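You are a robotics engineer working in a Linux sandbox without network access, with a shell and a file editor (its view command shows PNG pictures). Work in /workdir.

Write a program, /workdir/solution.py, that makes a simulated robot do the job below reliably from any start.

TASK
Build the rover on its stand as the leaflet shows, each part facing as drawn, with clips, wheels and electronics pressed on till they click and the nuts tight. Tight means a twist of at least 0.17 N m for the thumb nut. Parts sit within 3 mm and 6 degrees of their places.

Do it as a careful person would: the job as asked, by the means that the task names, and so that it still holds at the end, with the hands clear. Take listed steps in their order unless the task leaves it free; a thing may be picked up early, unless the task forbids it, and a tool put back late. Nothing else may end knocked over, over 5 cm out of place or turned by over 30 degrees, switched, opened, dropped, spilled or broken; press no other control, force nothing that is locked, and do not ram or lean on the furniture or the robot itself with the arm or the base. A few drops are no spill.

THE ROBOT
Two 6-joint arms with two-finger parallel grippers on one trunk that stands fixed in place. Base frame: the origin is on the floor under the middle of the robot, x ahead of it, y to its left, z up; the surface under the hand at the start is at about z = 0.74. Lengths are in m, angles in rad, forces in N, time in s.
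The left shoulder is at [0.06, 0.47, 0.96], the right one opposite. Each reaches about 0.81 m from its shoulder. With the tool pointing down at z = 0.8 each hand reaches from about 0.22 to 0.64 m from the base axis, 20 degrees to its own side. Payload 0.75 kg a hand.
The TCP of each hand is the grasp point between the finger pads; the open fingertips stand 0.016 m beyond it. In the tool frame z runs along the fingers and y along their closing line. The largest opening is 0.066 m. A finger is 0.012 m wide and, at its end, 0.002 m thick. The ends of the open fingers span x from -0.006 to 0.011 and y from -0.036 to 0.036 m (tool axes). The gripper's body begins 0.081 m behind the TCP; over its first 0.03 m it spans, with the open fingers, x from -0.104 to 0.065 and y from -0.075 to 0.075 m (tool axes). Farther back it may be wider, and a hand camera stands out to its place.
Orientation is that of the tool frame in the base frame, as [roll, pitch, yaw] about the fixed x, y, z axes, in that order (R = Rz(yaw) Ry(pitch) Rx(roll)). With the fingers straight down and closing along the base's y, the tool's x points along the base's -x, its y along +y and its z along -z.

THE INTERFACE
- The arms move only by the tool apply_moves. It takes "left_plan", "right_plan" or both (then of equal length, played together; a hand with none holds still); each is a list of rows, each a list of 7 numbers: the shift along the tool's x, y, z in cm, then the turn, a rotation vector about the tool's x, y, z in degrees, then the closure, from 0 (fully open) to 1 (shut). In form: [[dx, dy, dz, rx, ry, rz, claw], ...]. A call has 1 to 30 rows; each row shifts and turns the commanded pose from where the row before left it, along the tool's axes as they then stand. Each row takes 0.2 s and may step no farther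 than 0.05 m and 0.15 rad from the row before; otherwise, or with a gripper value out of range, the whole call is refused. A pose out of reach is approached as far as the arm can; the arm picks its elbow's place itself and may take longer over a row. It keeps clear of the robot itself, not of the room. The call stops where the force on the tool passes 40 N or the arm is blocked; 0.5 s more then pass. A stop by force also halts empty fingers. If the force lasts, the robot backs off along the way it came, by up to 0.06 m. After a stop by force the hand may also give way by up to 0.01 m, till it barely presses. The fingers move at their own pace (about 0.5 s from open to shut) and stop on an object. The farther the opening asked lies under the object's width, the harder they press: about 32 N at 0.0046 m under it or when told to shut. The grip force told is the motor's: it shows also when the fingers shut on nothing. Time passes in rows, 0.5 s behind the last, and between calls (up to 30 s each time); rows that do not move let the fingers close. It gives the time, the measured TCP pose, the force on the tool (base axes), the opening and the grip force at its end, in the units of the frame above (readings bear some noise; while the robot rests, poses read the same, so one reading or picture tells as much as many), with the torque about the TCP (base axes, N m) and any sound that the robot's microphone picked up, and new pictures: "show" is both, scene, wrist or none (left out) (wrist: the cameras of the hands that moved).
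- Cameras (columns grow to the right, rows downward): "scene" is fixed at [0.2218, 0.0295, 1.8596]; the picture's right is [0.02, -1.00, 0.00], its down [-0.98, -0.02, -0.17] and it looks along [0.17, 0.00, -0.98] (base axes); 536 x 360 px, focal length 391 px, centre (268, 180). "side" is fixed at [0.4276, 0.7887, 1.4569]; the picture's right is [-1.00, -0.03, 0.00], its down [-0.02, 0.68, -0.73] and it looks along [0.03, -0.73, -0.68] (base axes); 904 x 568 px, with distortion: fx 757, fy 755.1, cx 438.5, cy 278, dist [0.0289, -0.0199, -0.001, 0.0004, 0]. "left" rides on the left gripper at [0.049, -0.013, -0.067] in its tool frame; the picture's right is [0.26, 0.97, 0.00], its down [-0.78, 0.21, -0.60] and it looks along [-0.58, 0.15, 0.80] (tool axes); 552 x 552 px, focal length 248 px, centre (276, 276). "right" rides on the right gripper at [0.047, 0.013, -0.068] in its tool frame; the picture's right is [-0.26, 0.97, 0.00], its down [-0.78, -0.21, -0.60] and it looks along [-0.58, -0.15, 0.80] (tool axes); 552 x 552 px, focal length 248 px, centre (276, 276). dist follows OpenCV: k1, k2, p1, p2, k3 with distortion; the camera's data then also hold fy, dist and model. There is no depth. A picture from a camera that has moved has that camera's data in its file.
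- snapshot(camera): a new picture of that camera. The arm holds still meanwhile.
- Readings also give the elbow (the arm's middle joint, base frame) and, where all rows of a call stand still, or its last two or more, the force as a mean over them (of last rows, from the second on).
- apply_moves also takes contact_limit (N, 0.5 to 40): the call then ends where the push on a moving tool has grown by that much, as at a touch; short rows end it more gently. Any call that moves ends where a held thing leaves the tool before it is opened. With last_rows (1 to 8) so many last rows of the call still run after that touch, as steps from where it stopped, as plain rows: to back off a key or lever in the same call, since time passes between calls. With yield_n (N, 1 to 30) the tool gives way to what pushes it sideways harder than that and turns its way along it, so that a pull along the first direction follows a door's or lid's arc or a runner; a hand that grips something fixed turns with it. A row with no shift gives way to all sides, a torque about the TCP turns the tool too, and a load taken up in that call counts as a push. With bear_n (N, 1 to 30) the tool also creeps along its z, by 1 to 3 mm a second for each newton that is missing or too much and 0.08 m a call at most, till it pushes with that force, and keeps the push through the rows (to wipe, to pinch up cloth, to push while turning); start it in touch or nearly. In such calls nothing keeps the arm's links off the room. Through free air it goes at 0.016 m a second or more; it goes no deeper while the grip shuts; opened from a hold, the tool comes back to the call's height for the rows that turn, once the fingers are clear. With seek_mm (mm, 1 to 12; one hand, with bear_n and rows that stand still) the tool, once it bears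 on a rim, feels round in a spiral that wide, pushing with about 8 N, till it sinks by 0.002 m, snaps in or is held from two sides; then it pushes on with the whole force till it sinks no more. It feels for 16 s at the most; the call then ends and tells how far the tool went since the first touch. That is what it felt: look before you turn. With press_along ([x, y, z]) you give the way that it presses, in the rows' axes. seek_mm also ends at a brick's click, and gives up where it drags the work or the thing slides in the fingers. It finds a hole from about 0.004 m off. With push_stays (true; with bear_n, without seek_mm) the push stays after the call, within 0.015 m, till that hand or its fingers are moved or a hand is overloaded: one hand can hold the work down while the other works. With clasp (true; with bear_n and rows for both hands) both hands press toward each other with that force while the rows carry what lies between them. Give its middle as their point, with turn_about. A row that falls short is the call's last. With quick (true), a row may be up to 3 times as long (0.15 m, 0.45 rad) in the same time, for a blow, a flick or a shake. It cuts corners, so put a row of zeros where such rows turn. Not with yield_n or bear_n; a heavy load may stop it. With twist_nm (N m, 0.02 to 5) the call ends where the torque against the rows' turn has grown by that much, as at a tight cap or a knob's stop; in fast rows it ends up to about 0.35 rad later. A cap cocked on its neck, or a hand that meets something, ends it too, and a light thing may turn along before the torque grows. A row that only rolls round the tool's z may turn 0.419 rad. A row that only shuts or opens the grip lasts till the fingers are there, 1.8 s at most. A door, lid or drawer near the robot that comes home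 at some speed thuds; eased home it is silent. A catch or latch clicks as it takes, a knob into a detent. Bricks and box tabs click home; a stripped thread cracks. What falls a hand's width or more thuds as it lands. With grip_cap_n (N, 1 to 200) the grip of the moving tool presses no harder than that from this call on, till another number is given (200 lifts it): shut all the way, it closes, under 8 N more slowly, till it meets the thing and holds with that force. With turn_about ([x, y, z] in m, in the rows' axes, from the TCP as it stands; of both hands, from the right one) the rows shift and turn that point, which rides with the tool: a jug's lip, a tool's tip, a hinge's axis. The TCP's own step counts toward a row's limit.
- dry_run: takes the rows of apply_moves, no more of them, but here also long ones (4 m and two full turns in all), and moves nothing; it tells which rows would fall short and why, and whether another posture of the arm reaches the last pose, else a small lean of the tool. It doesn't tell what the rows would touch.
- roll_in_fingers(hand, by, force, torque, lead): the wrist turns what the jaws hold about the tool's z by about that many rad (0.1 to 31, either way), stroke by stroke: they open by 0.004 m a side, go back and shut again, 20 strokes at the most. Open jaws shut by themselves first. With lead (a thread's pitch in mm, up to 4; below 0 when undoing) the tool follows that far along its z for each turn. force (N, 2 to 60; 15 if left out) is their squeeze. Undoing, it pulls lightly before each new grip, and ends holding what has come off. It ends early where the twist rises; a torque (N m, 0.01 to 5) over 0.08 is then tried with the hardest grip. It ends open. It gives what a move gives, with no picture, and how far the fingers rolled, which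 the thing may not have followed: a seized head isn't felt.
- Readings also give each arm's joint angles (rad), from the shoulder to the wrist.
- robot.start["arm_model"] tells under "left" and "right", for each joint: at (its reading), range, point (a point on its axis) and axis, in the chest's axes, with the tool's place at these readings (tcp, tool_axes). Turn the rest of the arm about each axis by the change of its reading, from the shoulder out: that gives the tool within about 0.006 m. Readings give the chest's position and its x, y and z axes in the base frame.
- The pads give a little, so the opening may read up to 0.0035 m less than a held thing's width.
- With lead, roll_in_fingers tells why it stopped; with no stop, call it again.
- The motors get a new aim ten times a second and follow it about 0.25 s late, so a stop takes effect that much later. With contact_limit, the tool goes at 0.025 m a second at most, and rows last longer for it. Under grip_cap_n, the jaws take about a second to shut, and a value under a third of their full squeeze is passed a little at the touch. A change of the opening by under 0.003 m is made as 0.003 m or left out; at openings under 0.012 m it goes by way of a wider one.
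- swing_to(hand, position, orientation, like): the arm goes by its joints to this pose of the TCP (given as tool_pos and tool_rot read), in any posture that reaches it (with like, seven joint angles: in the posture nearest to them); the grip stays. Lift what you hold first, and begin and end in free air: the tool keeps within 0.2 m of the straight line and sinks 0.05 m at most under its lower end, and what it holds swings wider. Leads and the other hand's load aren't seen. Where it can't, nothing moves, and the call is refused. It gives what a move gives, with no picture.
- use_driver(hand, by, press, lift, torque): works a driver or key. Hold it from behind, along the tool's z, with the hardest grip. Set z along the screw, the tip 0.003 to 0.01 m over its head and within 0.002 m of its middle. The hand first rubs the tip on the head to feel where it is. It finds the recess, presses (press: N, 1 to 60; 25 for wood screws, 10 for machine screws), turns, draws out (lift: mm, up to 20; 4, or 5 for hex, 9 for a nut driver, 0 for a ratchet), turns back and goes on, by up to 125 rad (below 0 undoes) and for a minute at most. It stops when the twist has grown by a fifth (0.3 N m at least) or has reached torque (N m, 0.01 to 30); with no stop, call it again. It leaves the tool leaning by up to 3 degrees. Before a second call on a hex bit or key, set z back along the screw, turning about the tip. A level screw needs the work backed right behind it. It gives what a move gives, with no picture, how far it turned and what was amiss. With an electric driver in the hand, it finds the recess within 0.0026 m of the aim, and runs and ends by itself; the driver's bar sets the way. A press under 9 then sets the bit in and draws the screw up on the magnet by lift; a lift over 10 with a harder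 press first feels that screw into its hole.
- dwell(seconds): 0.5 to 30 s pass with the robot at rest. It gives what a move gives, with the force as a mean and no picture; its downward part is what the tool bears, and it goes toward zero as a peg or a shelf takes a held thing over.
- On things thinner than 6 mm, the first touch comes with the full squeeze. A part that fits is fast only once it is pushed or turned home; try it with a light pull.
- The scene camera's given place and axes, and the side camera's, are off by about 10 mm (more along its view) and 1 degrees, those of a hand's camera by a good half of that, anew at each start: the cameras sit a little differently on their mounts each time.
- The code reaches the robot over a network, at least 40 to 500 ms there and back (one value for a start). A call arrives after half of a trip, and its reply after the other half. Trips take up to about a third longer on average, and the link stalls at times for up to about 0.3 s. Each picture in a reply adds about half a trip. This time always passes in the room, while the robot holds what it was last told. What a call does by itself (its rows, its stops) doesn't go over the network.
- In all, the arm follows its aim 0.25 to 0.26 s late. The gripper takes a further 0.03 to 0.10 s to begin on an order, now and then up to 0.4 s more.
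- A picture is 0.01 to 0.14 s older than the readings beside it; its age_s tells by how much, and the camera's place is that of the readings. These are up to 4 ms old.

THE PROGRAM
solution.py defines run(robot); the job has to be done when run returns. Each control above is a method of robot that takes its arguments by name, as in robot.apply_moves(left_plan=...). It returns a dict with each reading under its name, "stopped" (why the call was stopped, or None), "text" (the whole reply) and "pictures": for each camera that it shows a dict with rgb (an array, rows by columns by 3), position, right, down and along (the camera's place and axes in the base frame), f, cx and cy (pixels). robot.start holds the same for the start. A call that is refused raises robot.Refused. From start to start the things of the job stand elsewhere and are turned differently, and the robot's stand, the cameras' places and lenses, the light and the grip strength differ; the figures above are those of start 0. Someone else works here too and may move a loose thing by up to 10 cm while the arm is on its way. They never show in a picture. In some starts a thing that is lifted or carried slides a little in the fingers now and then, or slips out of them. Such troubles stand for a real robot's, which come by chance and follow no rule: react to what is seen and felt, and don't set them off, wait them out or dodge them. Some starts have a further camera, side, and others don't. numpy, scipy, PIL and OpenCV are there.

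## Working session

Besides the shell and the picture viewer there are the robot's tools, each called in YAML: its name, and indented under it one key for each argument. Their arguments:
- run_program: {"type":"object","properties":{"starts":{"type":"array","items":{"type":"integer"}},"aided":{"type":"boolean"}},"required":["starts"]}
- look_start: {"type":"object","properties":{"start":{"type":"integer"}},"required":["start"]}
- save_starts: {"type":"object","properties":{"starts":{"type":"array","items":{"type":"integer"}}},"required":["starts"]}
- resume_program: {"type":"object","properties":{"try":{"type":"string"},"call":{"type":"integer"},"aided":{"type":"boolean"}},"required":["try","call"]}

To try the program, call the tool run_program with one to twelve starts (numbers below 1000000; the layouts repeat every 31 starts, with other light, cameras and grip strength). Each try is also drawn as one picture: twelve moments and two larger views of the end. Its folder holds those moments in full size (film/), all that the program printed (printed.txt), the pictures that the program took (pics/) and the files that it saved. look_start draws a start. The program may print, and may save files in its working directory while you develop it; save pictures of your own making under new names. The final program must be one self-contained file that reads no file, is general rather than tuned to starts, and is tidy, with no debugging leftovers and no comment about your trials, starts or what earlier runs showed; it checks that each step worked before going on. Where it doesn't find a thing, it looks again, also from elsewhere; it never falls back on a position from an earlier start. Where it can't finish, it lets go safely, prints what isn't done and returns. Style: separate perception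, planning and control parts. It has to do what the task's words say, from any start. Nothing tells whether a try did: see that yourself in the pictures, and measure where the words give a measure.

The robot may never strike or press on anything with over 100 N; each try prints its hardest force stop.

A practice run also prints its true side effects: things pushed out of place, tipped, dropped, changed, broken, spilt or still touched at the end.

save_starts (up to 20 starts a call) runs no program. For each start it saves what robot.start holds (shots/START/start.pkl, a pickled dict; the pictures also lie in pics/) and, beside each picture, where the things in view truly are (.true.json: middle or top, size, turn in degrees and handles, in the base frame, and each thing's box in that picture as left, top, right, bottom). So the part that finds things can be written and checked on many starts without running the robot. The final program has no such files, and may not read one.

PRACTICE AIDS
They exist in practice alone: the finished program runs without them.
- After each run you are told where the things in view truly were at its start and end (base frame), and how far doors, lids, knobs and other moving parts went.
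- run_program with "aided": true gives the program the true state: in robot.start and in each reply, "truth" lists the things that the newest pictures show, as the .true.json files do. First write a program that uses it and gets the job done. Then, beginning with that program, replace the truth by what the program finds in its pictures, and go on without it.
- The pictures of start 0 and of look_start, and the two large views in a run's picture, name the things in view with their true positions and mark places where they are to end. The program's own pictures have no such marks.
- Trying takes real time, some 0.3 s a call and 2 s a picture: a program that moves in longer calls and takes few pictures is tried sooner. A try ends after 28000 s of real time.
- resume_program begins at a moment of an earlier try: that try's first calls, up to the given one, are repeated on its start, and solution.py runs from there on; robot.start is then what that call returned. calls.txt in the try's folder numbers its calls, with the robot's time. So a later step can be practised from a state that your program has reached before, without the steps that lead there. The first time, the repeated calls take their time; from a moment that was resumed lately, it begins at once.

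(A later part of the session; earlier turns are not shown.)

```bash
cd /workdir && cat src/a_geometry.py src/b_models.py
```

```text
"""Builds the rover kit on its stand.

Lengths are in mm and angles in rad; poses are 4 x 4 matrices in the robot's base frame.
Parts: geometry, models of the kit, perception, planning, control, and the job itself.
"""
import collections
import contextlib
import copy
import functools
import itertools

import cv2
import numpy as np
from scipy.spatial import ConvexHull
from scipy.spatial.transform import Rotation

# ======================================================================================
# Geometry
# ======================================================================================

DEG = np.pi / 180
EX, EY, EZ = np.eye(3)
TABLE_Z = 740.0


def norm(v):
    return float(np.linalg.norm(v))


def unit(v):
    v = np.asarray(v, float)
    return v / np.maximum(np.linalg.norm(v, axis=-1, keepdims=True), 1e-12)


def rot(vector):
    """Rotation matrix of a rotation vector."""
    return cv2.Rodrigues(np.asarray(vector, float))[0]


def rotvec(matrix):
    return Rotation.from_matrix(matrix[:3, :3]).as_rotvec()


def angle_between(a, b):
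    return float(np.arccos(np.clip(unit(a) @ unit(b), -1, 1)))


def turn_onto(a, b):
    """The shortest rotation that takes direction a to direction b."""
    axis = np.cross(a, b)
    if norm(axis) < 1e-9:
        axis = np.cross(a, EX if abs(unit(a)[0]) < 0.9 else EY)
    return rot(unit(axis) * angle_between(a, b))


def pose(position=(0, 0, 0), rotation=np.eye(3)):
    T = np.eye(4)
    T[:3, :3], T[:3, 3] = rotation, position
    return T


def spin(vector, about=(0, 0, 0)):
    """Rigid turn by a rotation vector about a point."""
    R = rot(vector)
    return pose(np.asarray(about, float) - R @ about, R)


def inv(T):
    return pose(-T[:3, :3].T @ T[:3, 3], T[:3, :3].T)


def apply(T, points):
    return np.asarray(points, float) @ T[:3, :3].T + T[:3, 3]


def orthonormal(R):
    u, _, v = np.linalg.svd(R)
    return u @ v


def twist(step, about):
    """Rigid motion of a 6-vector (shift, turn about a point)."""
    return pose(step[:3]) @ spin(step[3:], about)


def carried_along(points, origins, axes):
    """Shift and turn at points for a unit turn about each axis."""
    return np.concatenate([np.cross(axes, points - origins), axes], -1)


def lever(offset):
    """Takes a small shift and turn at one point of a body to those at another."""
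    L = np.eye(6)
    L[:3, 3:] = np.cross(np.eye(3), offset).T
    return L


def gap(A, B):
    """Shift and turn, in the outer frame, that lead from pose A to pose B."""
    return np.r_[B[:3, 3] - A[:3, 3], rotvec(B[:3, :3] @ A[:3, :3].T)]


def blend(A, B, share):
    return twist(gap(A, B) * share, A[:3, 3]) @ A


def wrap(angle):
    return (angle + np.pi) % (2 * np.pi) - np.pi


def along(axis, u, v, w):
    """Points from coordinates across (u, v) and along (w) a named axis."""
    u, v, w = np.broadcast_arrays(u, v, w)
    order = {"x": (w, u, v), "y": (u, w, v), "z": (u, v, w)}[axis]
    return np.stack(order, -1).reshape(-1, 3).astype(float)


def box(x, y, z):
    return np.array(list(itertools.product(x, y, z)), float)


def lathe(profile, at=(0, 0), axis="z", sides=16):
    """Corners of a round body, from (radius, height) pairs."""
    a = np.arange(sides) * 2 * np.pi / sides
    r, h = np.array(profile, float).T[:, :, None]
    r = r * 2 / (1 + np.cos(np.pi / sides))
    return along(axis, at[0] + r * np.cos(a), at[1] + r * np.sin(a), h)


def rod(radius, span, at=(0, 0), axis="z", sides=16):
    return lathe([(radius, span[0]), (radius, span[1])], at, axis, sides)


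def slab(half_x, half_y, radius, z):
    """Corners of a plate with rounded corners."""
    a = (np.arange(4)[:, None] + np.linspace(0, 1, 5)).ravel() * np.pi / 2
    sx, sy = np.repeat([1, -1, -1, 1], 5), np.repeat([1, 1, -1, -1], 5)
    x, y = sx * (half_x - radius) + radius * np.cos(a), sy * (half_y - radius) + radius * np.sin(a)
    return along("z", x, y, np.array(z, float)[:, None])


class Solid:
    """A convex body of one material."""

    def __init__(self, corners, material):
        self.corners, self.material = corners, material
        hull = ConvexHull(corners)
        _, first = np.unique(hull.equations.round(5), axis=0, return_index=True)
        self.normals, self.offsets = hull.equations[first, :3], hull.equations[first, 3]
        self.centre = (corners.min(0) + corners.max(0)) / 2
        self.radius = np.linalg.norm(corners - self.centre, axis=1).max()
        self.edges = []
        for f, (triangle, beside) in enumerate(zip(hull.simplices, hull.neighbors)):
            for k, g in enumerate(beside):
                n1, n2 = hull.equations[f, :3], hull.equations[g, :3]
                if g > f and n1 @ n2 < 0.99999:
                    self.edges.append((triangle[k - 1], triangle[k - 2], n1, n2))


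class Shape:
    """A rigid thing made of convex solids, with points spread along its edges."""

    def __init__(self, pieces, spacing=2.0):
        self.pieces, self.solids = pieces, [Solid(corners, material) for corners, material in pieces]
        self.corners = np.vstack([s.corners for s in self.solids])
        self.low, self.high = self.corners.min(0), self.corners.max(0)
        self.centre = (self.low + self.high) / 2
        self.radius = np.linalg.norm(self.corners - self.centre, axis=1).max()
        self.centres = np.array([s.centre for s in self.solids])
        self.radii = np.array([s.radius for s in self.solids])
        rows, start = [], 0
        for number, solid in enumerate(self.solids):
            for i, j, n1, n2 in solid.edges:
                length = norm(solid.corners[i] - solid.corners[j])
                count = max(1, round(length / spacing))
                if length > 0.3:
                    rows += [(start + i, start + j, number, (k + 0.5) / count, length / count, *n1, *n2)
                             for k in range(count)]
            start += len(solid.corners)
        rows = np.array(rows)
        self.ends, self.owner = rows[:, :2].astype(int), rows[:, 2].astype(int)
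        self.share, self.length = rows[:, 3:4], rows[:, 4]
        self.n1, self.n2 = rows[:, 5:8], rows[:, 8:11]
        a, b = self.corners[self.ends[:, 0]], self.corners[self.ends[:, 1]]
        self.points, self.tangents = a + (b - a) * self.share, unit(b - a)
        self.sharp = (self.n1 * self.n2).sum(1) < np.cos(35 * DEG)
        self.probes = np.vstack([self.corners, self.points])
        self.planes = np.vstack([np.c_[s.normals, s.offsets] for s in self.solids])
        self.faces = np.array([len(s.normals) for s in self.solids])

    def distances(self, points, chosen=None):
        """How far points (own frame) lie outside each solid, or each chosen one; never more than it really is."""
        chosen = np.ones(len(self.solids), bool) if chosen is None else chosen
        planes, faces = self.planes[np.repeat(chosen, self.faces)], self.faces[chosen]
        return np.maximum.reduceat(planes[:, :3] @ points.T + planes[:, 3:], np.cumsum(faces) - faces, axis=0)

    def cast(self, origin, rays):
        """Distance, solid and normal of the first hit of unit rays (own frame)."""
        distance, owner = np.full(len(rays), np.inf), np.full(len(rays), -1)
        normal = np.zeros((len(rays), 3))
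        to = self.centres - origin
        ahead = to @ rays.T
        near = ((to ** 2).sum(1) - self.radii ** 2)[:, None] < ahead * np.abs(ahead)
        for number in np.flatnonzero(near.any(1)):
            solid, index = self.solids[number], np.flatnonzero(near[number])
            slope = rays[index] @ solid.normals.T
            slope[np.abs(slope) < 1e-12] = 1e-12
            t = -(solid.normals @ origin + solid.offsets) / slope
            entry = np.where(slope < 0, t, -np.inf)
            face = entry.argmax(1)
            first = entry[np.arange(len(index)), face]
            hit = (first < np.where(slope > 0, t, np.inf).min(1)) & (first > 0) & (first < distance[index])
            index = index[hit]
            distance[index], owner[index], normal[index] = first[hit], number, solid.normals[face[hit]]
        return distance, owner, normal
# ======================================================================================
# Models of the kit. The rover's frame: x across, y to the rear, z up from the chassis plate.
# ======================================================================================

SIDES = (-1, 1)
POSTS = [(43, 73.5), (-43, 73.5), (38, -71.5), (-38, -71.5)]
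STAND_HEIGHT, PLATE, LEAFLET_LEAN = 40.0, 4.0, 30 * DEG
THREAD_LEAD, THREAD_TURN = 0.8 / (2 * np.pi), 37.0
SEATED_TWIST, TIGHT_TWIST = 0.15, 0.25
CARRY_ONLY = 1.5


def mark(radius, z, at=(0, 0)):
    """The mouth of a hole in a level face."""
    return rod(radius, (z, z + 0.05), at, sides=12), "hole"


def stand_pieces():
    top = STAND_HEIGHT
    pieces = [(box((-27, 27), (-45.5, 74.5), (0, top)), "wood"), (box((-45, 45), (-35.5, 64.5), (0, 3.5)), "white")]
    pieces += [(lathe([(r, top), (r, top + 9.5), (r - 1.4, top + 13)], (0, y), sides=12), "metal")
               for r, y in ((2.4, 2.5), (3.9, 62.5))]
    return pieces + [mark(3.1, 3.5, (37 * k, y)) for k in SIDES for y in (-25.5, 54.5)]


def chassis_pieces():
    pieces = [(slab(52.5, 83.5, 9, (-PLATE, 0)), "blue"), mark(2.3, 0, (0, 2.5)), mark(3.95, 0, (0, 62.5)),
              (rod(8, (-21, -PLATE), (0, -68)), "other")]
    for at in POSTS:
        pieces += [(rod(2.2, (0, 45.6), at, sides=12), "blue"),
                   (lathe([(2.47, 45.6), (2.47, 60.7), (1.5, 62.2)], at, sides=12), "metal")]
    for k in SIDES:
        walls = [((36, 38.6), (-60.1, -14.9), 8.5), ((22.3, 36), (-60.1, -57.5), 8.5), ((22.3, 36), (-17.5, -14.9), 8.5),
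                 ((28.8, 49.3), (-11.9, -9.5), 7.2), ((28.8, 49.3), (61.5, 63.9), 7.2)]
        walls += [(x, y, 7.2) for x in ((26.4, 28.8), (49.3, 51.7)) for y in ((-11.9, 13.6), (31.3, 63.9))]
        pieces += [(box(k * np.array(x), y, (0, height)), "blue") for x, y, height in walls]
    return pieces


def deck_pieces():
    pieces = [(slab(52.5, 83.5, 9, (-PLATE, 0)), "white"), (box((-22, 22), (-13.5, -3.5), (18, 27.6)), "black"),
              (rod(9, (0, 8.4), (0, -37.5)), "black"), mark(4.26, 8.4, (0, -37.5)),
              (box((-10.9, 10.9), (-74.4, -64.4), (0, 9.8)), "black"),
              (box((-6.2, 6.2), (-70.7, -68.1), (9.8, 9.85)), "hole")]
    pieces += [mark(2.9, 0, at) for at in POSTS]
    for k in SIDES:
        pieces += [(box((14 * k, 22 * k), (-13.5, -3.5), (0, 18)), "black")]
        for y in (16.5, 72.5):
            pieces += [(rod(3.5, (0, 4.8), (21 * k, y), sides=12), "metal"),
                       (lathe([(1.5, 4.8), (1.5, 9.4), (0.75, 10.9)], (21 * k, y), sides=8), "metal")]
    return pieces


def battery_pieces():
    return [(slab(35, 19, 4.3, (0, 20.4)), "green"), (box((-25, 25), (-13, 13), (20.4, 20.6)), "white")]


def motor_pieces():
    return [(box((-9.6, 9.6), (-12.8, 34.5), (-11, 11)), "yellow"), (rod(10.1, (-31.2, -12.8), axis="y"), "metal"),
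            (rod(10.1, (-35, -31.2), axis="y"), "black"),
            (lathe([(2.56, 9.6), (2.56, 25), (1.6, 27)], (23.6, 0), "x", 12), "white")]


def clip_pieces():
    depth = (-7.6, 7.6)
    legs = [(np.vstack([box((9.9 * k, 13.3 * k), depth, (-15.2, 4.4)), box((11.1 * k, 13.3 * k), depth, (-17.6,))]), "red")
            for k in SIDES]
    return legs + [(box((-13.3, 13.3), depth, (4.4, 8.4)), "red"), (box((-6, 6), depth, (8.4, 18)), "red")]


def wheel_pieces():
    """The axle lies along x; the spoked side faces +x."""
    return [(lathe([(30.35, -12.9), (32.5, -9.3), (32.5, 9.3), (30.35, 12.9)], axis="x", sides=32), "black"),
            (rod(24.3, (-13, 13), axis="x", sides=24), "yellow"), (rod(3, (-13.05, -13), axis="x"), "hole")]


def spacer_pieces():
    return [(rod(6, (-21, 21)), "metal"), mark(3.2, 21), mark(3.2, -21.05)]


def nut_pieces():
    return [(rod(12, (4, 13), sides=24), "brass"), (rod(7, (0, 4)), "brass"), mark(2.75, 13), mark(2.75, -0.05)]


def board_pieces():
    pieces = [(slab(26.7, 34, 3.3, (0, 1.6)), "green"), (box((-7.1, 7.1), (19.9, 34), (1.6, 12)), "white"),
              (box((-6.9, 6.9), (-8.9, 4.9), (1.6, 2.8)), "hole")]
    for k in SIDES:
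        pieces += [(box((21.5 * k, 26.6 * k), (-22, 22), (1.6, 10.1)), "black")]
        pieces += [mark(1.9, 1.6, (21 * k, y)) for y in (-28, 28)]
    return pieces


def sensor_pieces():
    blade = np.vstack([box((-6, 6), (-1.1, 1.1), (0, -6.5)), box((-5.3, 5.3), (-0.4, 0.4), (-8,))])
    pieces = [(box((-22.5, 22.5), (-0.8, 0.6), (5, 26)), "blue"), (box((-14, 14), (0.6, 1.9), (10, 21)), "black"),
              (box((-8, 8), (-2.1, 2.1), (0, 5)), "black"), (blade, "brass")]
    return pieces + [(rod(8, (-13, -0.8), (12.8 * k, 15.5), "y"), "metal") for k in SIDES]


def beacon_pieces():
    return [(rod(10.75, (0, 9)), "black"), (lathe([(10.35, 9), (10.35, 21), (8.2, 26)]), "orange"),
            (lathe([(2.6, -8), (3.7, -7), (3.7, 0)], sides=12), "black")]


def leaflet_pieces():
    sheet = box((0, 1.5), (-210, 210), (0, 297)) @ rot(LEAFLET_LEAN * EY).T
    return [(sheet, "white")]


def peg_plate_pieces():
    pegs = [(rod(2, (8, 20), (25 * i, 28 * j), sides=8), "wood") for i in SIDES for j in SIDES]
    return pegs + [(box((-40, 40), (-45, 45), (0, 8)), "wood")]


def deck_rest_pieces():
    bars = [(box((-45, 45), (38 * k, 50 * k), (0, 12)), "wood") for k in SIDES]
    return bars + [(box((-6, 6), (-38, 38), (0, 4.5)), "wood")]


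def socket_block_pieces():
    boxes = [((-45, -11), (-17, 17), (0, 12)), ((-11, 11), (-17, 17), (0, 6)), ((11, 45), (-17, 17), (0, 12)),
             ((11, 45), (-14, -7.5), (12, 18.5))]
    return [(box(*spans), "wood") for spans in boxes]


class Kind:
    """A sort of part: its shape, the ways it can lie and the places where it can be pinched.

    clues: material, least and most area and height over the table of patches that give it away.
    downs: own directions that point down when it lies on the table, the usual ones first.
    pinches: middle, closing direction, width and cost of each pair of faces that the fingers can take;
        those that cost CARRY_ONLY or more are no good for putting it into a seat.
    axle: its axis, if it is round; halves: axes about which half a turn changes nothing.
    perches: heights of its origin at which it may be found upright on a holder; cradle: the box of the first one.
    leans: by the number of a way to lie, a turn (own axes) with which it may be let go and still sinks into it.
    """

    def __init__(self, name, pieces, clues=(), downs=(-EZ,), pinches=(), axle=None, halves=(), perches=(), cradle=None,
                 leans=()):
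        self.name, self.clues, self.pinches, self.axle, self.leans = name, clues, pinches, axle, dict(leans)
        self.shape, self.body = Shape(pieces, 2.0), Shape([piece for piece in pieces if piece[1] != "hole"], 4.0)
        self.flips = [np.eye(4)] + [spin(np.pi * axis) for axis in halves]
        spins = [np.eye(4)] if axle is None else [spin(k * 15 * DEG * axle) for k in range(24)]
        self.symmetries = np.array([flip @ turn for flip in self.flips for turn in spins])
        self.rests = [self.resting(unit(down)) for down in downs]
        self.perches = [pose((0, 0, TABLE_Z + height)) for height in perches]
        self.cradle = cradle and Shape([(box(*cradle), "wood")], 8)

    def resting(self, down):
        """The pose, over the base's origin, in which it lies on the table on its face in this direction."""
        planes = ConvexHull(self.body.corners).equations
        centre = self.body.centre if self.axle is None else self.axle * (self.axle @ self.body.centre)
        face = planes[np.argmax(planes[:, :3] @ down / -(planes[:, :3] @ centre + planes[:, 3]))]
        R = turn_onto(face[:3], -EZ)
        return pose([*-(R @ centre)[:2], TABLE_Z - face[3]], R)

    def grounded(self, T):
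        """A pose raised or lowered till it just touches the table."""
        return pose((0, 0, TABLE_Z - apply(T, self.body.corners)[:, 2].min())) @ T

    def headings(self, T, count):
        """A level pose turned to so many headings, or to one if that makes no difference."""
        upright = self.axle is not None and abs(T[2, :3] @ self.axle) > 0.9
        return [spin(2 * np.pi * k / count * EZ) @ T for k in range(1 if upright else count)]

    def stances(self):
        """The poses, over the base's origin, in which it may be found."""
        count = int(np.clip(self.shape.radius * 0.7, 18, 60))
        return [T for level in self.perches[:1] + self.rests for T in self.headings(level, count)]

    def nearest(self, T, wanted):
        """Of all poses that look just like T, the one turned most like another."""
        poses = [T @ flip for flip in self.flips]
        if self.axle is not None:
            poses = [pose(P[:3, 3], turn_onto(wanted[:3, :3] @ self.axle, P[:3, :3] @ self.axle) @ wanted[:3, :3])
                     for P in poses]
        return max(poses, key=lambda P: (P[:3, :3] * wanted[:3, :3]).sum())

    def settled(self, T, levels=None):
        """The pose nearest to T in which it lies on the table or a holder, or as in one of the given poses."""
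        options = []
        for rest, flip in itertools.product(levels or self.rests + self.perches, self.flips):
            up = (rest @ flip)[2, :3]
            if self.axle is not None:
                lengthwise = up @ self.axle
                across = unit(T[2, :3] - self.axle * (T[2, :3] @ self.axle) + 1e-9 * EY)
                up = lengthwise * self.axle + np.sqrt(max(0.0, 1 - lengthwise ** 2)) * across
            options.append((norm([rest[2, 3] - T[2, 3], *100 * (up - T[2, :3])]), rest[2, 3], up))
        _, height, up = min(options, key=lambda option: option[0])
        return pose([*T[:2, 3], height], turn_onto(T[:3, :3] @ up, EZ) @ T[:3, :3])


STAND = Kind("stand", stand_pieces())
LEAFLET = Kind("leaflet", leaflet_pieces(), downs=[], perches=[0])
PEG_PLATE = Kind("peg plate", peg_plate_pieces(), [("wood", 2500, 12000, 8)], halves=[EZ])
DECK_REST = Kind("deck rest", deck_rest_pieces(), [("wood", 1200, 6000, 10)], halves=[EZ])
SOCKET_BLOCK = Kind("socket block", socket_block_pieces(), [("wood", 1200, 6000, 10)])
CHASSIS = Kind("chassis", chassis_pieces(), [("blue", 4000, 35000, 25)], perches=[23.7], cradle=((-45, 45), (-55, 75), (0, 18)),
               pinches=[((0, 2, 5), EX, 57.6, 0), ((0, 2, 6.6), EX, 57.6, 0.5)])
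DECK = Kind("upper deck", deck_pieces(), [("black", 200, 3000, 25)], perches=[16], cradle=((-45, 45), (-55, 55), (0, 11)),
            pinches=[((0, -8.5, 22), EY, 10, 0.3), ((0, -8.5, 19), EX, 44, 0)])
BATTERY = Kind("battery", battery_pieces(), [("green", 300, 5500, 15)], halves=[EZ],
               pinches=[((0, 0, 11), EY, 38, 0)] + [((x, 0, 15), EY, 38, 0.03 * abs(x)) for x in (-20, -10, 10, 20)])
MOTOR = Kind("motor", motor_pieces(), [("yellow", 400, 4000, 14)], [-EZ, EZ, -EX],
             [((0, -4, z), EX, 19.2, 0) for z in (-3, 3)] + [((0, -4, 0), EZ, 22, 0.2)])
CLIP = Kind("clip", clip_pieces(), [("red", 120, 2000, 9)], [EY, -EZ, EX], halves=[EZ],
            pinches=[((0, 0, 3), EX, 26.6, 0), ((0, 0, 14), EX, 12, 0.4), ((0, 0, 11), EY, 15.2, 0.2)]
            + [((0, 2 * k, 11.2), EZ, 13.6, 1.5) for k in SIDES])
WHEEL = Kind("wheel", wheel_pieces(), [("black", 650, 8500, 38)], [-EZ, EX, -EX],
             [((0, 0, 20), EX, 26, 0), ((0, 0, 26), EX, 26, 0.2)], axle=EX, perches=[36], cradle=((-21, 21), (-30, 30), (0, 11)))
SPACER = Kind("spacer", spacer_pieces(), [("hole", 3, 70, 42), ("hole", 3, 70, 50), ("metal", 200, 1000, 7)], [-EZ, EX],
              [((0, 0, 12), EX, 12, 0), ((0, 0, 17), EX, 12, 0.5), ((0, 0, 0), EX, 12, 0.3), ((0, 2.4, 11), EX, 12, 0.6)],
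              axle=EZ, halves=[EX], perches=[29, 24.7])
NUT = Kind("thumb nut", nut_pieces(), [("hole", 3, 60, 13), ("brass", 100, 1150, 9)], [-EZ, EZ],
           [((0, 0, 8.5), EX, 24, 0), ((0, 0, 10.3), EX, 24, 0.6)], axle=EZ)
BOARD = Kind("board", board_pieces(), [("green", 500, 7000, 3)],
             pinches=[((0, 0, 7), EX, 53.3, 0), ((0, 0, 8.6), EX, 53.3, 0.3), ((0, 27, 8), EX, 14.2, 2)]
             + [((0, 14 * k, 8.3), EX, 53.3, 0.7) for k in SIDES] + [((24 * k, 0, 7.5), EY, 44, 2.5) for k in SIDES])
SENSOR = Kind("sensor", sensor_pieces(), [("blue", 100, 3000, 12)], [-EY, EY, (0, -0.4, 1)],
              [((0, -6, 15.5), EX, 41.6, 0), ((0, -2.5, 15.5), EX, 45, 0.3)]
              + [((17 * k, -2, 15.5), EZ, 21, 2) for k in SIDES], leans={1: -25 * DEG * EX})
BEACON = Kind("beacon", beacon_pieces(), [("orange", 110, 1500, 12)], [EX, EZ], [((0, 0, 11), EX, 20.8, 0)], axle=EZ)
SPOT = Kind("spot", [(rod(1, (-1, 1)), "other")], pinches=[((0, 0, 0), EX, width, width / 50) for width in (25, 38, 55)], axle=EZ)

WHEEL_AND_MOTOR = tuple(((-11.5, 0, z), (np.cos(slant), 0, -np.sin(slant)), 55, cost)
                        for z, slant, cost in ((3, 0, 0), (5, 0, 0.3), (8, 0, 1), (8, 8 * DEG, 1.4)))
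HOLDERS = [PEG_PLATE, SOCKET_BLOCK, DECK_REST]
KIT = {CHASSIS: 1, DECK: 1, WHEEL: 2, BATTERY: 1, MOTOR: 2, BOARD: 1, CLIP: 2, BEACON: 1, SENSOR: 1, NUT: 4, SPACER: 4}


class Seat:
    """A part's place on the rover.

    host: the kind that carries it; T: its pose in the host's frame; way: the direction in which it goes on.
    depth: how far it goes from the first touch; tips: its points that touch first.
    fix: how it is made fast: "drop", "click", "squeeze" or "screw"; slack: how far short it may be before that.
    lean: the sideways share of a push that keeps the rover from tipping over the stand's edge.
    """

    def __init__(self, kind, host, T, depth, tips, fix="drop", slack=2.5, way=-EZ, lean=0):
        self.kind, self.host, self.T, self.depth, self.way, self.lean = kind, host, T, depth, way, lean
        self.tips, self.fix, self.slack = np.array(tips, float), fix, slack


def assembly_steps():
    """The leaflet's steps, each a list of seats."""
    return [
        [Seat(CHASSIS, STAND, pose((0, 0, STAND_HEIGHT + PLATE)), 13, [(0, 2.5, -PLATE), (0, 62.5, -PLATE)])],
        [Seat(BATTERY, CHASSIS, pose((0, -37.5, 0)), 8.5, box((-33, 33), (-17, 17), (0,)))],
        [Seat(MOTOR, CHASSIS, pose((39.05 * k, 26, 11), rot((k - 1) * np.pi / 2 * EY)), 7.2,
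              [(0, -35, -11 * k), (0, 34.5, -11 * k)]) for k in SIDES],
        [Seat(CLIP, CHASSIS, pose((39.05 * k, 22.45, 17.6)), 22, box((-11, 11), (0,), (-17.6,)), "click", 4,
              lean=-0.3 * k * EX) for k in SIDES],
        [Seat(WHEEL, CHASSIS, pose((67.3 * k, 49.6, 11), rot((k - 1) * np.pi / 2 * EZ)), 11.9, [(-13, 0, 0)],
              "squeeze", 5, -k * EX) for k in SIDES],
        [Seat(SPACER, CHASSIS, pose((*at, 21)), 62.2, [(0, 0, -21)], slack=10) for at in POSTS],
        [Seat(DECK, CHASSIS, pose((0, 0, 46)), 20.2, [(*at, -PLATE) for at in POSTS])],
        [Seat(NUT, CHASSIS, pose((*at, 46)), 16.2, [(0, 0, 0)], "screw", 6) for at in POSTS],
        [Seat(BOARD, DECK, pose((0, 44.5, 4.8)), 6.1, box((-21, 21), (-28, 28), (0,)), "click", 4)],
        [Seat(BEACON, DECK, pose((0, -37.5, 8.4)), 8, [(0, 0, -8)], "click", 5.5)],
        [Seat(SENSOR, DECK, pose((0, -69.4, 9.8)), 8, box((-6, 6), (0,), (-8,)), "click", 4.5, lean=0.42 * EY)]]


def rover_shadow(wheels):
    """The space under and around the rover, in the stand's frame, with or without that of its wheels."""
    boxes = [box((-53, 53), (-84, 84), (0, 110))] + [box((-100, 100), (15, 84), (0, 90))] * wheels
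    return Shape([(corners, "other") for corners in boxes], 8)
```

```bash
cd /workdir && cat src/b_zrobot.py src/c_vision.py
```

```text
# ======================================================================================
# Model of the robot
# ======================================================================================

HANDS = ("left", "right")
OPENING = 66.0
FINGERTIP, PAD = np.array([3.0, 0.0, 16.0]), np.array([3.0, 0.0, 12.0])


def turns(axis, angles):
    """Rotations about one coordinate axis."""
    R = np.zeros(np.shape(angles) + (3, 3))
    i, j = (axis + 1) % 3, (axis + 2) % 3
    R[..., axis, axis], R[..., i, i], R[..., j, j] = 1, np.cos(angles), np.cos(angles)
    R[..., j, i], R[..., i, j] = np.sin(angles), -np.sin(angles)
    return R


class Chain:
    """Kinematics of one arm: waist, shoulder, elbow and a wrist of three joints. Works on batches."""

    AXES = (2, 1, 1, 2, 1, 2)
    LINKS = np.array([(0, 0, 0), (59.6, 0, 300), (0, 0, 300), (0, 0, 0), (0, 0, 0), (0, 0, 200)])
    LOW = np.array([-2.0, -1.7, 0.4, -2.95, 0.25, -2.97])
    HIGH = np.array([2.0, 1.205, 2.9, 2.95, 2.13, 2.97])
    MASSES = {1: (0.8, (20, 0, 200)), 2: (0.75, (0, 0, 170)), 5: (0.75, (-20, 0, 90))}

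    def __init__(self, shoulder):
        self.shoulder = np.array(shoulder, float)

    def links(self, q):
        """A point on each joint's axis, the axes, the weight's torque about them (N m) and the tool's pose."""
        q = np.asarray(q, float)
        R, p = np.broadcast_to(np.eye(3), q.shape[:-1] + (3, 3)), np.broadcast_to(self.shoulder, q.shape[:-1] + (3,))
        origins, axes, torque = np.zeros(q.shape + (3,)), np.zeros(q.shape + (3,)), np.zeros(q.shape)
        for j, axis in enumerate(self.AXES):
            origins[..., j, :], axes[..., j, :] = p, R[..., axis]
            R = R @ turns(axis, q[..., j])
            if j in self.MASSES:
                mass, centre = self.MASSES[j]
                lever = (p + R @ np.array(centre, float))[..., None, :] - origins
                torque += 0.00981 * mass * (axes[..., 1] * lever[..., 0] - axes[..., 0] * lever[..., 1])
            p = p + R @ self.LINKS[j]
        T = np.zeros(q.shape[:-1] + (4, 4))
        T[..., :3, :3], T[..., :3, 3], T[..., 3, 3] = R, p, 1
        return origins, axes, torque, T

    def tool(self, q):
        return self.links(q)[3]

    def solve(self, T):
        """Joint angles for tool poses; a pose too far away is neared with the elbow at its limit, which allows() rejects."""
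        wrist = T[..., :3, 3] - self.LINKS[5, 2] * T[..., :3, 2] - self.shoulder
        upper, fore, crank = norm(self.LINKS[1]), self.LINKS[2, 2], np.arctan2(self.LINKS[1, 0], self.LINKS[1, 2])
        bend = np.arccos(np.clip(((wrist ** 2).sum(-1) - upper ** 2 - fore ** 2) / (2 * upper * fore), -1, 1))
        bend = np.maximum(bend, self.LOW[2] - crank - 1e-6)
        waist, elbow = np.arctan2(wrist[..., 1], wrist[..., 0]), bend + crank
        shoulder = (np.arctan2(np.hypot(wrist[..., 0], wrist[..., 1]), wrist[..., 2]) - crank
                    - np.arctan2(fore * np.sin(bend), upper + fore * np.cos(bend)))
        M = turns(1, -shoulder - elbow) @ turns(2, -waist) @ T[..., :3, :3]
        return np.stack([waist, shoulder, elbow, np.arctan2(M[..., 1, 2], M[..., 0, 2]),
                         np.arccos(np.clip(M[..., 2, 2], -1, 1)), np.arctan2(M[..., 2, 1], -M[..., 2, 0])], -1)

    def allows(self, q):
        return ((q > self.LOW) & (q < self.HIGH)).all(-1)

    def strain(self, q):
        """How awkward postures are: close to a limit, stretched or with the wrist nearly straight."""
        room = np.minimum(q - self.LOW, self.HIGH - q)
        cost = (np.clip(1 - room / [0.2, 0.15, 0.35, 0.5, 0.4, 0.2], 0, 1) ** 2).sum(-1) + 0.1 * np.abs(q[..., 3])
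        return np.where(self.allows(q), cost, np.inf)


def finger_pieces(opening, margin=0.0):
    """The tapering ends of both fingers, in the tool's frame."""
    wider = margin * np.array([-1, 1])
    return [(np.vstack([box((-2, 8) + wider, k * (opening / 2 + np.array([0.15, 1.75]) + wider), (16 + margin,)),
                        box((-18.6, 17.7) + 2 * wider, k * (opening / 2 + np.array([4.5, 22.2]) + 2 * wider), (-32,))]),
             "black") for k in SIDES]


def finger_root_pieces(opening):
    levels = [((-18.6, 17.7), (4.5, 22.2), -32), ((-25, 28), (5, 25), -41), ((-28, 28), (6, 25), -55),
              ((-20, 20), (3, 25), -73)]
    return [(np.vstack([box(x, k * (opening / 2 + np.array(y)), (z,)) for x, y, z in levels]), "black") for k in SIDES]


def finger_shape(opening, margin=0.0):
    return Shape(finger_pieces(opening, margin), 1.5)


def finger_root_shape(opening):
    return Shape(finger_root_pieces(opening), 50)


@functools.lru_cache(maxsize=None)
def gripper_shape(hand, opening):
    """Fingers, rail, motor, wrist, the housing behind and the camera in front."""
    camera = -15 if hand == "left" else 15
    body = [box((-24, 24), (-78, 78), (-102, -70)), box((-38, 30), (-30, 30), (-225, -100)),
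            np.vstack([box((-109,), (-26, 26), (-120, -86)), box((-36,), (-26, 26), (-145, -100))]),
            np.vstack([box((43, 70), (camera - 15, camera + 15), (-95, -64)),
                       box((22,), (camera - 7, camera + 7), (-90, -76))])]
    return Shape(finger_pieces(opening) + finger_root_pieces(opening) + [(corners, "black") for corners in body], 5)


@functools.lru_cache(maxsize=None)
def limb_shape():
    """Upper arm or forearm, from the joint at its root, in short lengths."""
    return Shape([(rod(42, (z, z + 40), sides=8), "black") for z in range(-20, 280, 40)], 50)


def trunk_shape():
    """The platform that carries the arms, and their feet."""
    feet = [(rod(105, (800, 990), (60, 470 * k)), "black") for k in SIDES]
    return Shape(feet + [(box((-100, 182), (-680, 680), (760, 845)), "black")], 20)
# ======================================================================================
# Perception: pictures, and models fitted to them
# ======================================================================================

MATERIALS = ["blue", "green", "red", "yellow", "brass", "wood", "orange", "black", "white", "metal", "hole", "other"]
MATERIAL = {name: number for number, name in enumerate(MATERIALS)}
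UNKNOWN = MATERIAL["other"]
# hue and its spread in degrees, and the saturations between which the colour becomes certain
HUES = {"blue": (222, 16, 0.06, 0.22), "green": (142, 22, 0.05, 0.18), "red": (0, 10, 0.12, 0.3),
        "yellow": (50, 7, 0.12, 0.4), "brass": (43, 8, 0.08, 0.25), "wood": (31, 7, 0.1, 0.25),
        "orange": (22, 8, 0.3, 0.5)}


def ramp(value, low, high):
    return np.clip((value - low) / (high - low), 0, 1)


def likeness(colours, glare):
    """How much colours (the bare table being 1, 1, 1) look like each material.

    Where red reaches the glare, wood and orange turn toward yellow; brass may shine white.
    """
    r, g, b = np.moveaxis(colours, -1, 0)
    x, y, level = r - (g + b) / 2, (g - b) * 0.866, colours.max(-1)
    hue, saturation = np.arctan2(y, x), np.hypot(x, y) / (level + 0.15)
    grey = 1 - ramp(saturation, 0.12, 0.25)
    table = {name: np.exp(-0.5 * (wrap(hue - centre * DEG) / (spread * DEG)) ** 2) * ramp(saturation, low, high)
             for name, (centre, spread, low, high) in HUES.items()}
    yellowed = ramp(r / glare[0], 0.92, 0.97) * ramp(hue, 15 * DEG, 30 * DEG) * (1 - ramp(hue, 65 * DEG, 80 * DEG))
    for name in ("wood", "orange"):
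        table[name] = np.maximum(table[name], yellowed * ramp(saturation, *HUES[name][2:]))
    shine = np.maximum(ramp(colours.min(-1), 1.05, 1.3), ramp(np.minimum(r / glare[0], g / glare[1]), 0.9, 0.96))
    table["brass"] = np.maximum(table["brass"], shine)
    table["black"] = grey * (1 - ramp(level, 0.4, 0.7))
    table["white"] = grey * ramp(level, 0.55, 1.05)
    table["metal"] = grey * ramp(level, 0.1, 0.3)
    table["hole"] = table["other"] = np.ones_like(level)
    return np.stack([table[name] for name in MATERIALS], -1).astype(np.float32)


class Frame:
    """A pose that a fit may adjust."""

    def __init__(self, T):
        self.T = np.array(T, float)


class Picture(Frame):
    """A camera's picture; T is the camera's pose (x right, y down, z along)."""

    SCALE = np.float32(8192)

    def __init__(self, data):
        super().__init__(pose(np.array(data["position"]) * 1000,
                              orthonormal(np.array([data["right"], data["down"], data["along"]]).T)))
        self.f, self.centre = float(data["f"]), np.array([data["cx"], data["cy"]]) - 0.5
        rgb = np.ascontiguousarray(data["rgb"])
        if data.get("dist") is not None:
            lens = np.array([[self.f, 0, self.centre[0]], [0, data.get("fy", self.f), self.centre[1]], [0, 0, 1]])
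            plain = lens.copy()
            plain[1, 1] = self.f
            rgb = cv2.undistort(rgb, lens, np.array(data["dist"], float), None, plain)
        self.rgb = rgb  #D
        self.size, self.hidden, self.riders = np.array(rgb.shape[1::-1]), np.zeros(rgb.shape[:2], np.uint8), []
        smooth = cv2.GaussianBlur(rgb.astype(np.float32), (0, 0), 0.6)
        table = self.table_colour(smooth)
        self.levels = (smooth / table * self.SCALE).astype(np.uint16)
        self.glare = np.maximum(np.percentile(smooth[::3, ::3], 99.8, axis=(0, 1)), 232) / table

    def table_colour(self, smooth):
        v, u = np.mgrid[4:self.size[1]:8, 4:self.size[0]:8]
        uv = np.c_[u.ravel(), v.ravel()]
        colours, spot = smooth[uv[:, 1], uv[:, 0]] + 1, self.on_level(uv, TABLE_Z)
        usable = (np.ptp(colours, axis=1) < 0.3 * colours.max(1)) & (colours.mean(1) > 70)
        central = usable & (np.abs(spot[:, 0] - 480) < 260) & (np.abs(spot[:, 1]) < 600)
        colours = colours[central if central.sum() > 150 else usable]
        if len(colours) < 20:
            return np.full(3, 170, np.float32)
        level = colours.mean(1)
        return (np.median(colours / level[:, None], axis=0) * np.percentile(level, 65)).astype(np.float32)

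    def project(self, points):
        local = apply(inv(self.T), points)
        return local[..., :2] / np.maximum(local[..., 2:], 1e-3) * self.f + self.centre

    def rays(self, uv):
        flat = (np.asarray(uv, float) - self.centre) / self.f
        return unit(np.concatenate([flat, np.ones_like(flat[..., :1])], -1)) @ self.T[:3, :3].T

    def on_level(self, uv, z):
        rays = self.rays(uv)
        return self.T[:3, 3] + rays * ((z - self.T[2, 3]) / np.minimum(rays[..., 2], -1e-3))[..., None]

    def shows(self, uv, margin=2):
        inside = ((uv > margin) & (uv < self.size - 1 - margin)).all(-1)
        u, v = np.moveaxis(np.clip(np.rint(uv), 0, self.size - 1).astype(int), -1, 0)
        return inside & (self.hidden[v, u] == 0)

    def sample(self, uv):
        levels = cv2.remap(self.levels, uv.astype(np.float32), None, cv2.INTER_LINEAR, borderMode=cv2.BORDER_REPLICATE)
        return levels / self.SCALE

    def cover(self, things, margin):
        """The pixels that things cover, widened by a margin."""
        mask = np.zeros_like(self.hidden)
        for thing in things:
            for solid in thing.shape.solids:
                corners = apply(thing.T, solid.corners)
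                uv = self.project(corners[(corners - self.T[:3, 3]) @ self.T[:3, 2] > 2])
                if len(uv) > 2:
                    cv2.fillConvexPoly(mask, cv2.convexHull(np.clip(np.rint(uv), -9999, 9999).astype(np.int32)), 1)
        return cv2.dilate(mask, cv2.getStructuringElement(cv2.MORPH_ELLIPSE, (2 * margin + 1,) * 2))

    def share_seen(self, thing):
        """How much of a thing lies in the picture and outside its hidden parts."""
        points = apply(thing.T, thing.shape.points[::max(1, len(thing.shape.points) // 40)])
        return float((self.shows(self.project(points)) & ((points - self.T[:3, 3]) @ self.T[:3, 2] > 15)).mean())


class Thing(Frame):
    """A shape at a pose."""

    def __init__(self, shape, T, part=None):
        super().__init__(T)
        self.shape, self.part = shape, part


def cast(things, origin, rays):
    """First hits of unit rays: distance, thing, solid, material and normal."""
    distance, normal = np.full(len(rays), np.inf), np.zeros((len(rays), 3))
    which, solid, material = np.full(len(rays), -1), np.full(len(rays), -1), np.full(len(rays), UNKNOWN)
    for number, thing in enumerate(things):
        to = apply(thing.T, thing.shape.centre) - origin
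        ahead = rays @ to
        index = np.flatnonzero(to @ to - thing.shape.radius ** 2 < ahead * np.abs(ahead))
        if len(index):
            d, owner, n = thing.shape.cast(apply(inv(thing.T), origin), rays[index] @ thing.T[:3, :3])
            hit = d < distance[index]
            index, owner = index[hit], owner[hit]
            distance[index], which[index], solid[index] = d[hit], number, owner
            material[index] = np.array([MATERIAL[s.material] for s in thing.shape.solids])[owner]
            normal[index] = n[hit] @ thing.T[:3, :3].T
    return distance, which, solid, material, normal


class Outline:
    """The edges of one thing that a picture should show, and where they are found in it."""

    def __init__(self, picture, thing, others=(), most=900):
        self.picture, self.thing = picture, thing
        shape, eye = thing.shape, picture.T[:3, 3]
        to_eye = apply(inv(thing.T), eye) - shape.points
        front1, front2 = (shape.n1 * to_eye).sum(1) > 0, (shape.n2 * to_eye).sum(1) > 0
        index = np.flatnonzero((front1 != front2) | (front1 & shape.sharp))
        points = apply(thing.T, shape.points[index])
        index = index[picture.shows(picture.project(points)) & ((points - eye) @ picture.T[:3, 2] > 15)]
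        thinning = max(1.0, len(index) / (2 * most))
        index = index[np.arange(0, len(index) - 0.5, thinning).astype(int)]
        points = apply(thing.T, shape.points[index])
        uv = picture.project(points)
        tangent = picture.project(points + shape.tangents[index] @ thing.T[:3, :3].T) - uv
        length = np.linalg.norm(tangent, axis=1) * shape.length[index] * thinning
        normal = unit(tangent[:, ::-1] * [1, -1])
        riders = [Thing(rider.shape, picture.T @ rider.T) for rider in picture.riders]
        hits = cast([thing] + [o for o in others if o is not thing] + riders, eye,
                    picture.rays(np.vstack([uv + 0.6 * normal, uv - 0.6 * normal])))
        distance, which, solid, material, facing = (h.reshape(2, len(index), *h.shape[1:]) for h in hits)
        depth = np.linalg.norm(points - eye, axis=1)
        own = (which == 0) & (solid == shape.owner[index])
        slack = 0.7 + 2.5 * depth / picture.f
        seen = own.any(0) & (distance > depth - slack).all(0) & (length > 0.2)
        same = (material[0] == material[1]) & ((facing[0] * facing[1]).sum(1) > 0.85)
        step = np.ptp(np.minimum(distance, 1e4), axis=0) > 2 * slack
        keep = seen & (~same | step)
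        faint = np.where(same, 0.3, np.where(material[0] == material[1], 0.6, 1.0))
        faint = faint * np.where((np.abs(points[:, 2] - TABLE_Z) < 2.5) & (material == UNKNOWN).any(0), 0.4, 1)
        self.index, self.normal, self.material = index[keep], normal[keep], material[:, keep]
        self.weight = (np.minimum(length, 4) / 3 * faint)[keep]
        self.found, self.strength = np.zeros((keep.sum(), 1, 2)), np.zeros((keep.sum(), 1))

    def points(self):
        return apply(self.thing.T, self.thing.shape.points[self.index])

    def search(self, reach):
        """Collects the likely places of each edge point within reach pixels across it."""
        if not len(self.index):
            return
        uv, normal = self.picture.project(self.points()), self.normal
        offsets = np.arange(-reach - 2.5, reach + 2.6, 0.5)
        line = uv[:, None] + offsets[:, None] * normal[:, None]
        aside = (normal[:, ::-1] * [1, -1])[:, None]
        colours = sum(self.picture.sample(line + k * aside) for k in (-1, 0, 1)) / 3
        change = colours[:, 2:] - colours[:, :-2]
        tint = change - change.mean(-1, keepdims=True)
        slope = np.sqrt((change ** 2).mean(-1) + 3 * (tint ** 2).mean(-1))
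        before, here, after = slope[:, 2:-4], slope[:, 3:-3], slope[:, 4:-2]
        peak = (here > before) & (here >= after) & self.picture.shows(line[:, 4:-4], 1)
        best = np.argsort(-here * peak, axis=1)[:, :2 + int(reach / 2)]
        row = np.arange(len(uv))[:, None]
        before, here, after = before[row, best], here[row, best], after[row, best]
        place = offsets[best + 4] + 0.25 * np.clip((before - after) / np.minimum(before - 2 * here + after, -1e-6), -1, 1)
        plus, minus = colours[row, best + 7], colours[row, best + 1]
        floor = 0.012 + 0.03 * (plus + minus).mean(-1) / 2
        self.strength = peak[row, best] * here ** 2 / (here ** 2 + floor ** 2) * self.agreement(plus, minus)
        self.found = uv[:, None] + place[..., None] * normal[:, None]

    def agreement(self, plus, minus):
        """How well the colours on both sides of an edge suit the materials expected there."""
        row, (a, b) = np.arange(len(plus)), self.material
        on_plus, on_minus = likeness(plus, self.picture.glare), likeness(minus, self.picture.glare)
        darker = (minus.mean(-1) - plus.mean(-1)) / (minus.mean(-1) + plus.mean(-1) + 0.1)
        tone = np.array([{"black": -2, "hole": -1, "white": 1}.get(name, 0) for name in MATERIALS])
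        votes = np.sign(tone[b] - tone[a])[:, None] * np.clip(darker * 8, -1, 1) * 0.7
        for material, sign in ((a, 1), (b, -1)):
            coloured = (material < len(HUES))[:, None]
            votes = votes + coloured * sign * 2 * (on_plus[row, :, material] - on_minus[row, :, material])
        present = np.where((a == b)[:, None], np.maximum(on_plus[row, :, a], on_minus[row, :, a]),
                           on_plus[row, :, a] * 0.5 + on_minus[row, :, b] * 0.5)
        expected = np.where((a == b) | ((tone[a] == tone[b]) & (np.minimum(a, b) >= len(HUES))), 0.7, 0.3)
        return np.clip(expected[:, None] + votes, 0.03, 1) * (0.2 + 0.8 * ramp(present, 0.1, 0.7))

    def misses(self, spread):
        """Each point's distance to its likeliest place in the picture, and the trust in that place."""
        miss = ((self.found - self.picture.project(self.points())[:, None]) * self.normal[:, None]).sum(-1)
        trust = self.strength * np.exp(-0.5 * (miss / spread) ** 2)
        row, best = np.arange(len(miss)), trust.argmax(1)
        return miss[row, best], trust[row, best]

    def pull(self):
        """Pixels across the edge for each mm that its point moves."""
        local = apply(inv(self.picture.T), self.points())
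        inward = -(self.normal * local[:, :2]).sum(1) / local[:, 2]
        return (np.c_[self.normal, inward] * self.picture.f / local[:, 2:]) @ self.picture.T[:3, :3].T

    def support(self):
        """How much the picture bears out each edge point."""
        return self.weight * self.misses(0.9)[1]

    def quality(self):
        """The share of the expected edges that the picture bears out."""
        return float(self.support().sum() / (self.weight.sum() + 1))

    def outdoes(self, other):
        """Whether the picture speaks clearly for this pose of a thing against another. Edges that merely hide don't count."""
        away = self.picture.project(self.points()) - self.picture.project(apply(other.thing.T, self.thing.shape.points[self.index]))
        ours, theirs = self.support(), other.support()
        apart = ours @ np.abs((away * self.normal).sum(1)) > ours.sum()
        return self.quality() > 0.3 and ours.sum() > 1.1 * theirs.sum() + (2 if apart else 8)

    def evidence(self):
        """The thing's pose as seen from the camera, and the information on it, in the thing's own axes."""
        (miss, trust), T = self.misses(0.7), self.thing.T
        pull, weight = self.pull() @ T[:3, :3], np.sqrt(trust * self.weight) / 0.8
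        rows = np.c_[pull, np.cross(self.thing.shape.points[self.index], pull)] * weight[:, None]
        information = rows.T @ rows
        step = np.linalg.solve(information + np.diag(np.repeat([4.0, 0.08], 3) ** -2), rows.T @ (miss * weight))
        return inv(self.picture.T) @ T @ pose(step[:3], rot(step[3:])), information


class Tie:
    """What is known of a frame's pose beforehand: relative to another frame, or to the base."""

    def __init__(self, frame, shift, turn, to=None, at=None):
        """shift, turn: how far it may be off, at the origin and in the axes of the pose at (else at its own origin)."""
        self.frame, self.to = frame, to or Frame(np.eye(4))
        self.relative = inv(self.to.T) @ frame.T
        at = pose(frame.T[:3, 3]) if at is None else at
        spread = np.r_[np.broadcast_to(shift, 3), np.broadcast_to(turn, 3)]
        self.weights = np.kron(np.eye(2), at[:3, :3].T) / spread[:, None] @ lever(at[:3, 3] - frame.T[:3, 3])


class Fit:
    """Adjusts frames so that the edges of things fall on their edges in pictures."""

    def __init__(self, sights, ties, others=()):
        self.sights, self.ties = sights, ties
        self.frames = list({id(t.frame): t.frame for t in ties}.values())
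        self.slot = {id(f): slice(6 * k, 6 * k + 6) for k, f in enumerate(self.frames)}
        self.others = list({id(t): t for t in [*others, *(thing for _, thing in sights)]}.values())
        self.outlines, self.information = [], np.eye(6 * len(self.frames))

    def run(self, reach=6, most=900):
        while True:
            self.outlines = [Outline(picture, thing, self.others, most) for picture, thing in self.sights]
            for outline in self.outlines:
                outline.search(max(reach, 2))
            for share in (0.6, 0.5, 0.4, 0.3):
                self.step(max(reach * share, 0.6))
            if reach <= 2:
                return self
            reach = max(reach * 0.5, 2)

    def rows(self, outline, spread):
        miss, trust = outline.misses(spread)
        pull, points = outline.pull(), outline.points()
        rows = np.zeros((len(miss), 6 * len(self.frames)))
        for frame, sign in ((outline.thing, 1), (outline.picture, -1)):
            if id(frame) in self.slot:
                rows[:, self.slot[id(frame)]] = sign * np.c_[pull, np.cross(points - frame.T[:3, 3], pull)]
        weight = np.sqrt(trust * outline.weight) / (1.3 * spread)
        return rows * weight[:, None], miss * weight

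    def tie_rows(self, tie):
        rows = np.zeros((6, 6 * len(self.frames)))
        rows[:, self.slot[id(tie.frame)]] = np.eye(6)
        if id(tie.to) in self.slot:
            rows[:, self.slot[id(tie.to)]] = -lever(tie.frame.T[:3, 3] - tie.to.T[:3, 3])
        return tie.weights @ rows, tie.weights @ gap(tie.frame.T, tie.to.T @ tie.relative)

    def step(self, spread):
        blocks = [self.rows(o, spread) for o in self.outlines if len(o.index)] + [self.tie_rows(t) for t in self.ties]
        self.information = sum(a.T @ a for a, _ in blocks)
        change = np.linalg.solve(self.information, sum(a.T @ b for a, b in blocks))
        for frame in self.frames:
            frame.T = twist(change[self.slot[id(frame)]], frame.T[:3, 3]) @ frame.T

    def quality(self, thing):
        """The share of a thing's expected edges that was found, and their length in pixels."""
        outlines = [o for o in self.outlines if o.thing is thing]
        lengths = np.array([3 * o.weight.sum() for o in outlines])
        return float(lengths @ [o.quality() for o in outlines] / (lengths.sum() + 1e-6)), float(lengths.sum())


class Matcher:
    """Slides outlines over a part of a picture to find where they match best."""

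    def __init__(self, picture, middle, half, slack=1.2):
        self.picture, self.half = picture, int(half)
        self.corner = np.rint(middle).astype(int) - self.half
        v, u = np.mgrid[:2 * self.half + 1, :2 * self.half + 1]
        uv = np.stack([u, v], -1) + self.corner
        colours, shown = picture.sample(uv), picture.shows(uv, 0)
        du, dv = cv2.Sobel(colours, -1, 1, 0) / 8, cv2.Sobel(colours, -1, 0, 1) / 8
        slopes = [np.sqrt(((du * np.cos(a) + dv * np.sin(a)) ** 2).mean(-1)) for a in np.arange(8) * np.pi / 8]
        floor = 0.008 + 0.02 * colours.mean(-1)
        self.edges = []
        for k in range(8):
            edge = np.maximum(slopes[k] - slopes[k - 4], 0)
            edge = np.where(shown, edge ** 2 / (edge ** 2 + floor ** 2), 0.3).astype(np.float32)
            self.edges.append(cv2.GaussianBlur(edge, (0, 0), slack))
        self.looks = np.where(shown, np.moveaxis(likeness(colours, picture.glare), -1, 0), 0.3).astype(np.float32)

    def best_shift(self, outline, reach):
        """The best score of an outline and its shift in pixels."""
        uv = self.picture.project(outline.points()) - self.corner
        turn = np.rint(np.arctan2(outline.normal[:, 1], outline.normal[:, 0]) / np.pi * 8).astype(int) % 8
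        spots = np.rint([uv, uv + 1.8 * outline.normal, uv - 1.8 * outline.normal]).astype(int)
        spots = np.clip(spots, reach, 2 * self.half - reach)
        total = np.zeros((2 * reach + 1,) * 2, np.float32)
        for k, (a, b) in enumerate(outline.material.T):
            here, plus, minus = ((slice(v - reach, v + reach + 1), slice(u - reach, u + reach + 1))
                                 for u, v in spots[:, k])
            if a == UNKNOWN:
                a, b, plus, minus = b, a, minus, plus
            if b != UNKNOWN:
                colour = (self.looks[a][plus] + self.looks[b][minus]) / 2
            elif a < len(HUES) or a == MATERIAL["black"]:
                colour = self.looks[a][plus] * (1 - 0.8 * self.looks[a][minus])
            else:
                colour = self.looks[a][plus]
            total += outline.weight[k] * (self.edges[turn[k]][here] + 0.2) * (colour + 0.15)
        v, u = np.unravel_index(total.argmax(), total.shape)
        return float(total[v, u] / (outline.weight.sum() + 3)), np.array([u - reach, v - reach])


def match_poses(picture, shape, poses, reach, others=(), level=True):
    """Ranks poses of a shape, each shifted by up to reach mm (on its level, or across the view)."""
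    middles = np.array([apply(T, shape.centre) for T in poses])
    local = apply(inv(picture.T), middles.mean(0))
    if local[2] < 20:
        return []
    scale = picture.f / local[2]
    pixels = int(np.clip(reach * scale, 2, 90))
    extent = (shape.radius + np.linalg.norm(middles - middles.mean(0), axis=1).max()) * scale * norm(local) / local[2]
    matcher = Matcher(picture, picture.project(middles.mean(0)), min(extent + pixels + 6, 420))
    ranked = []
    for T, middle in zip(poses, middles):
        outline = Outline(picture, Thing(shape, T), others, most=70)
        if len(outline.index) > 5:
            score, shift = matcher.best_shift(outline, pixels)
            uv, eye = picture.project(middle) + shift, picture.T[:3, 3]
            moved = picture.on_level(uv, middle[2]) if level else eye + picture.rays(uv) * norm(middle - eye)
            ranked.append((score, pose(moved - middle) @ T))
    return sorted(ranked, key=lambda entry: -entry[0])
```

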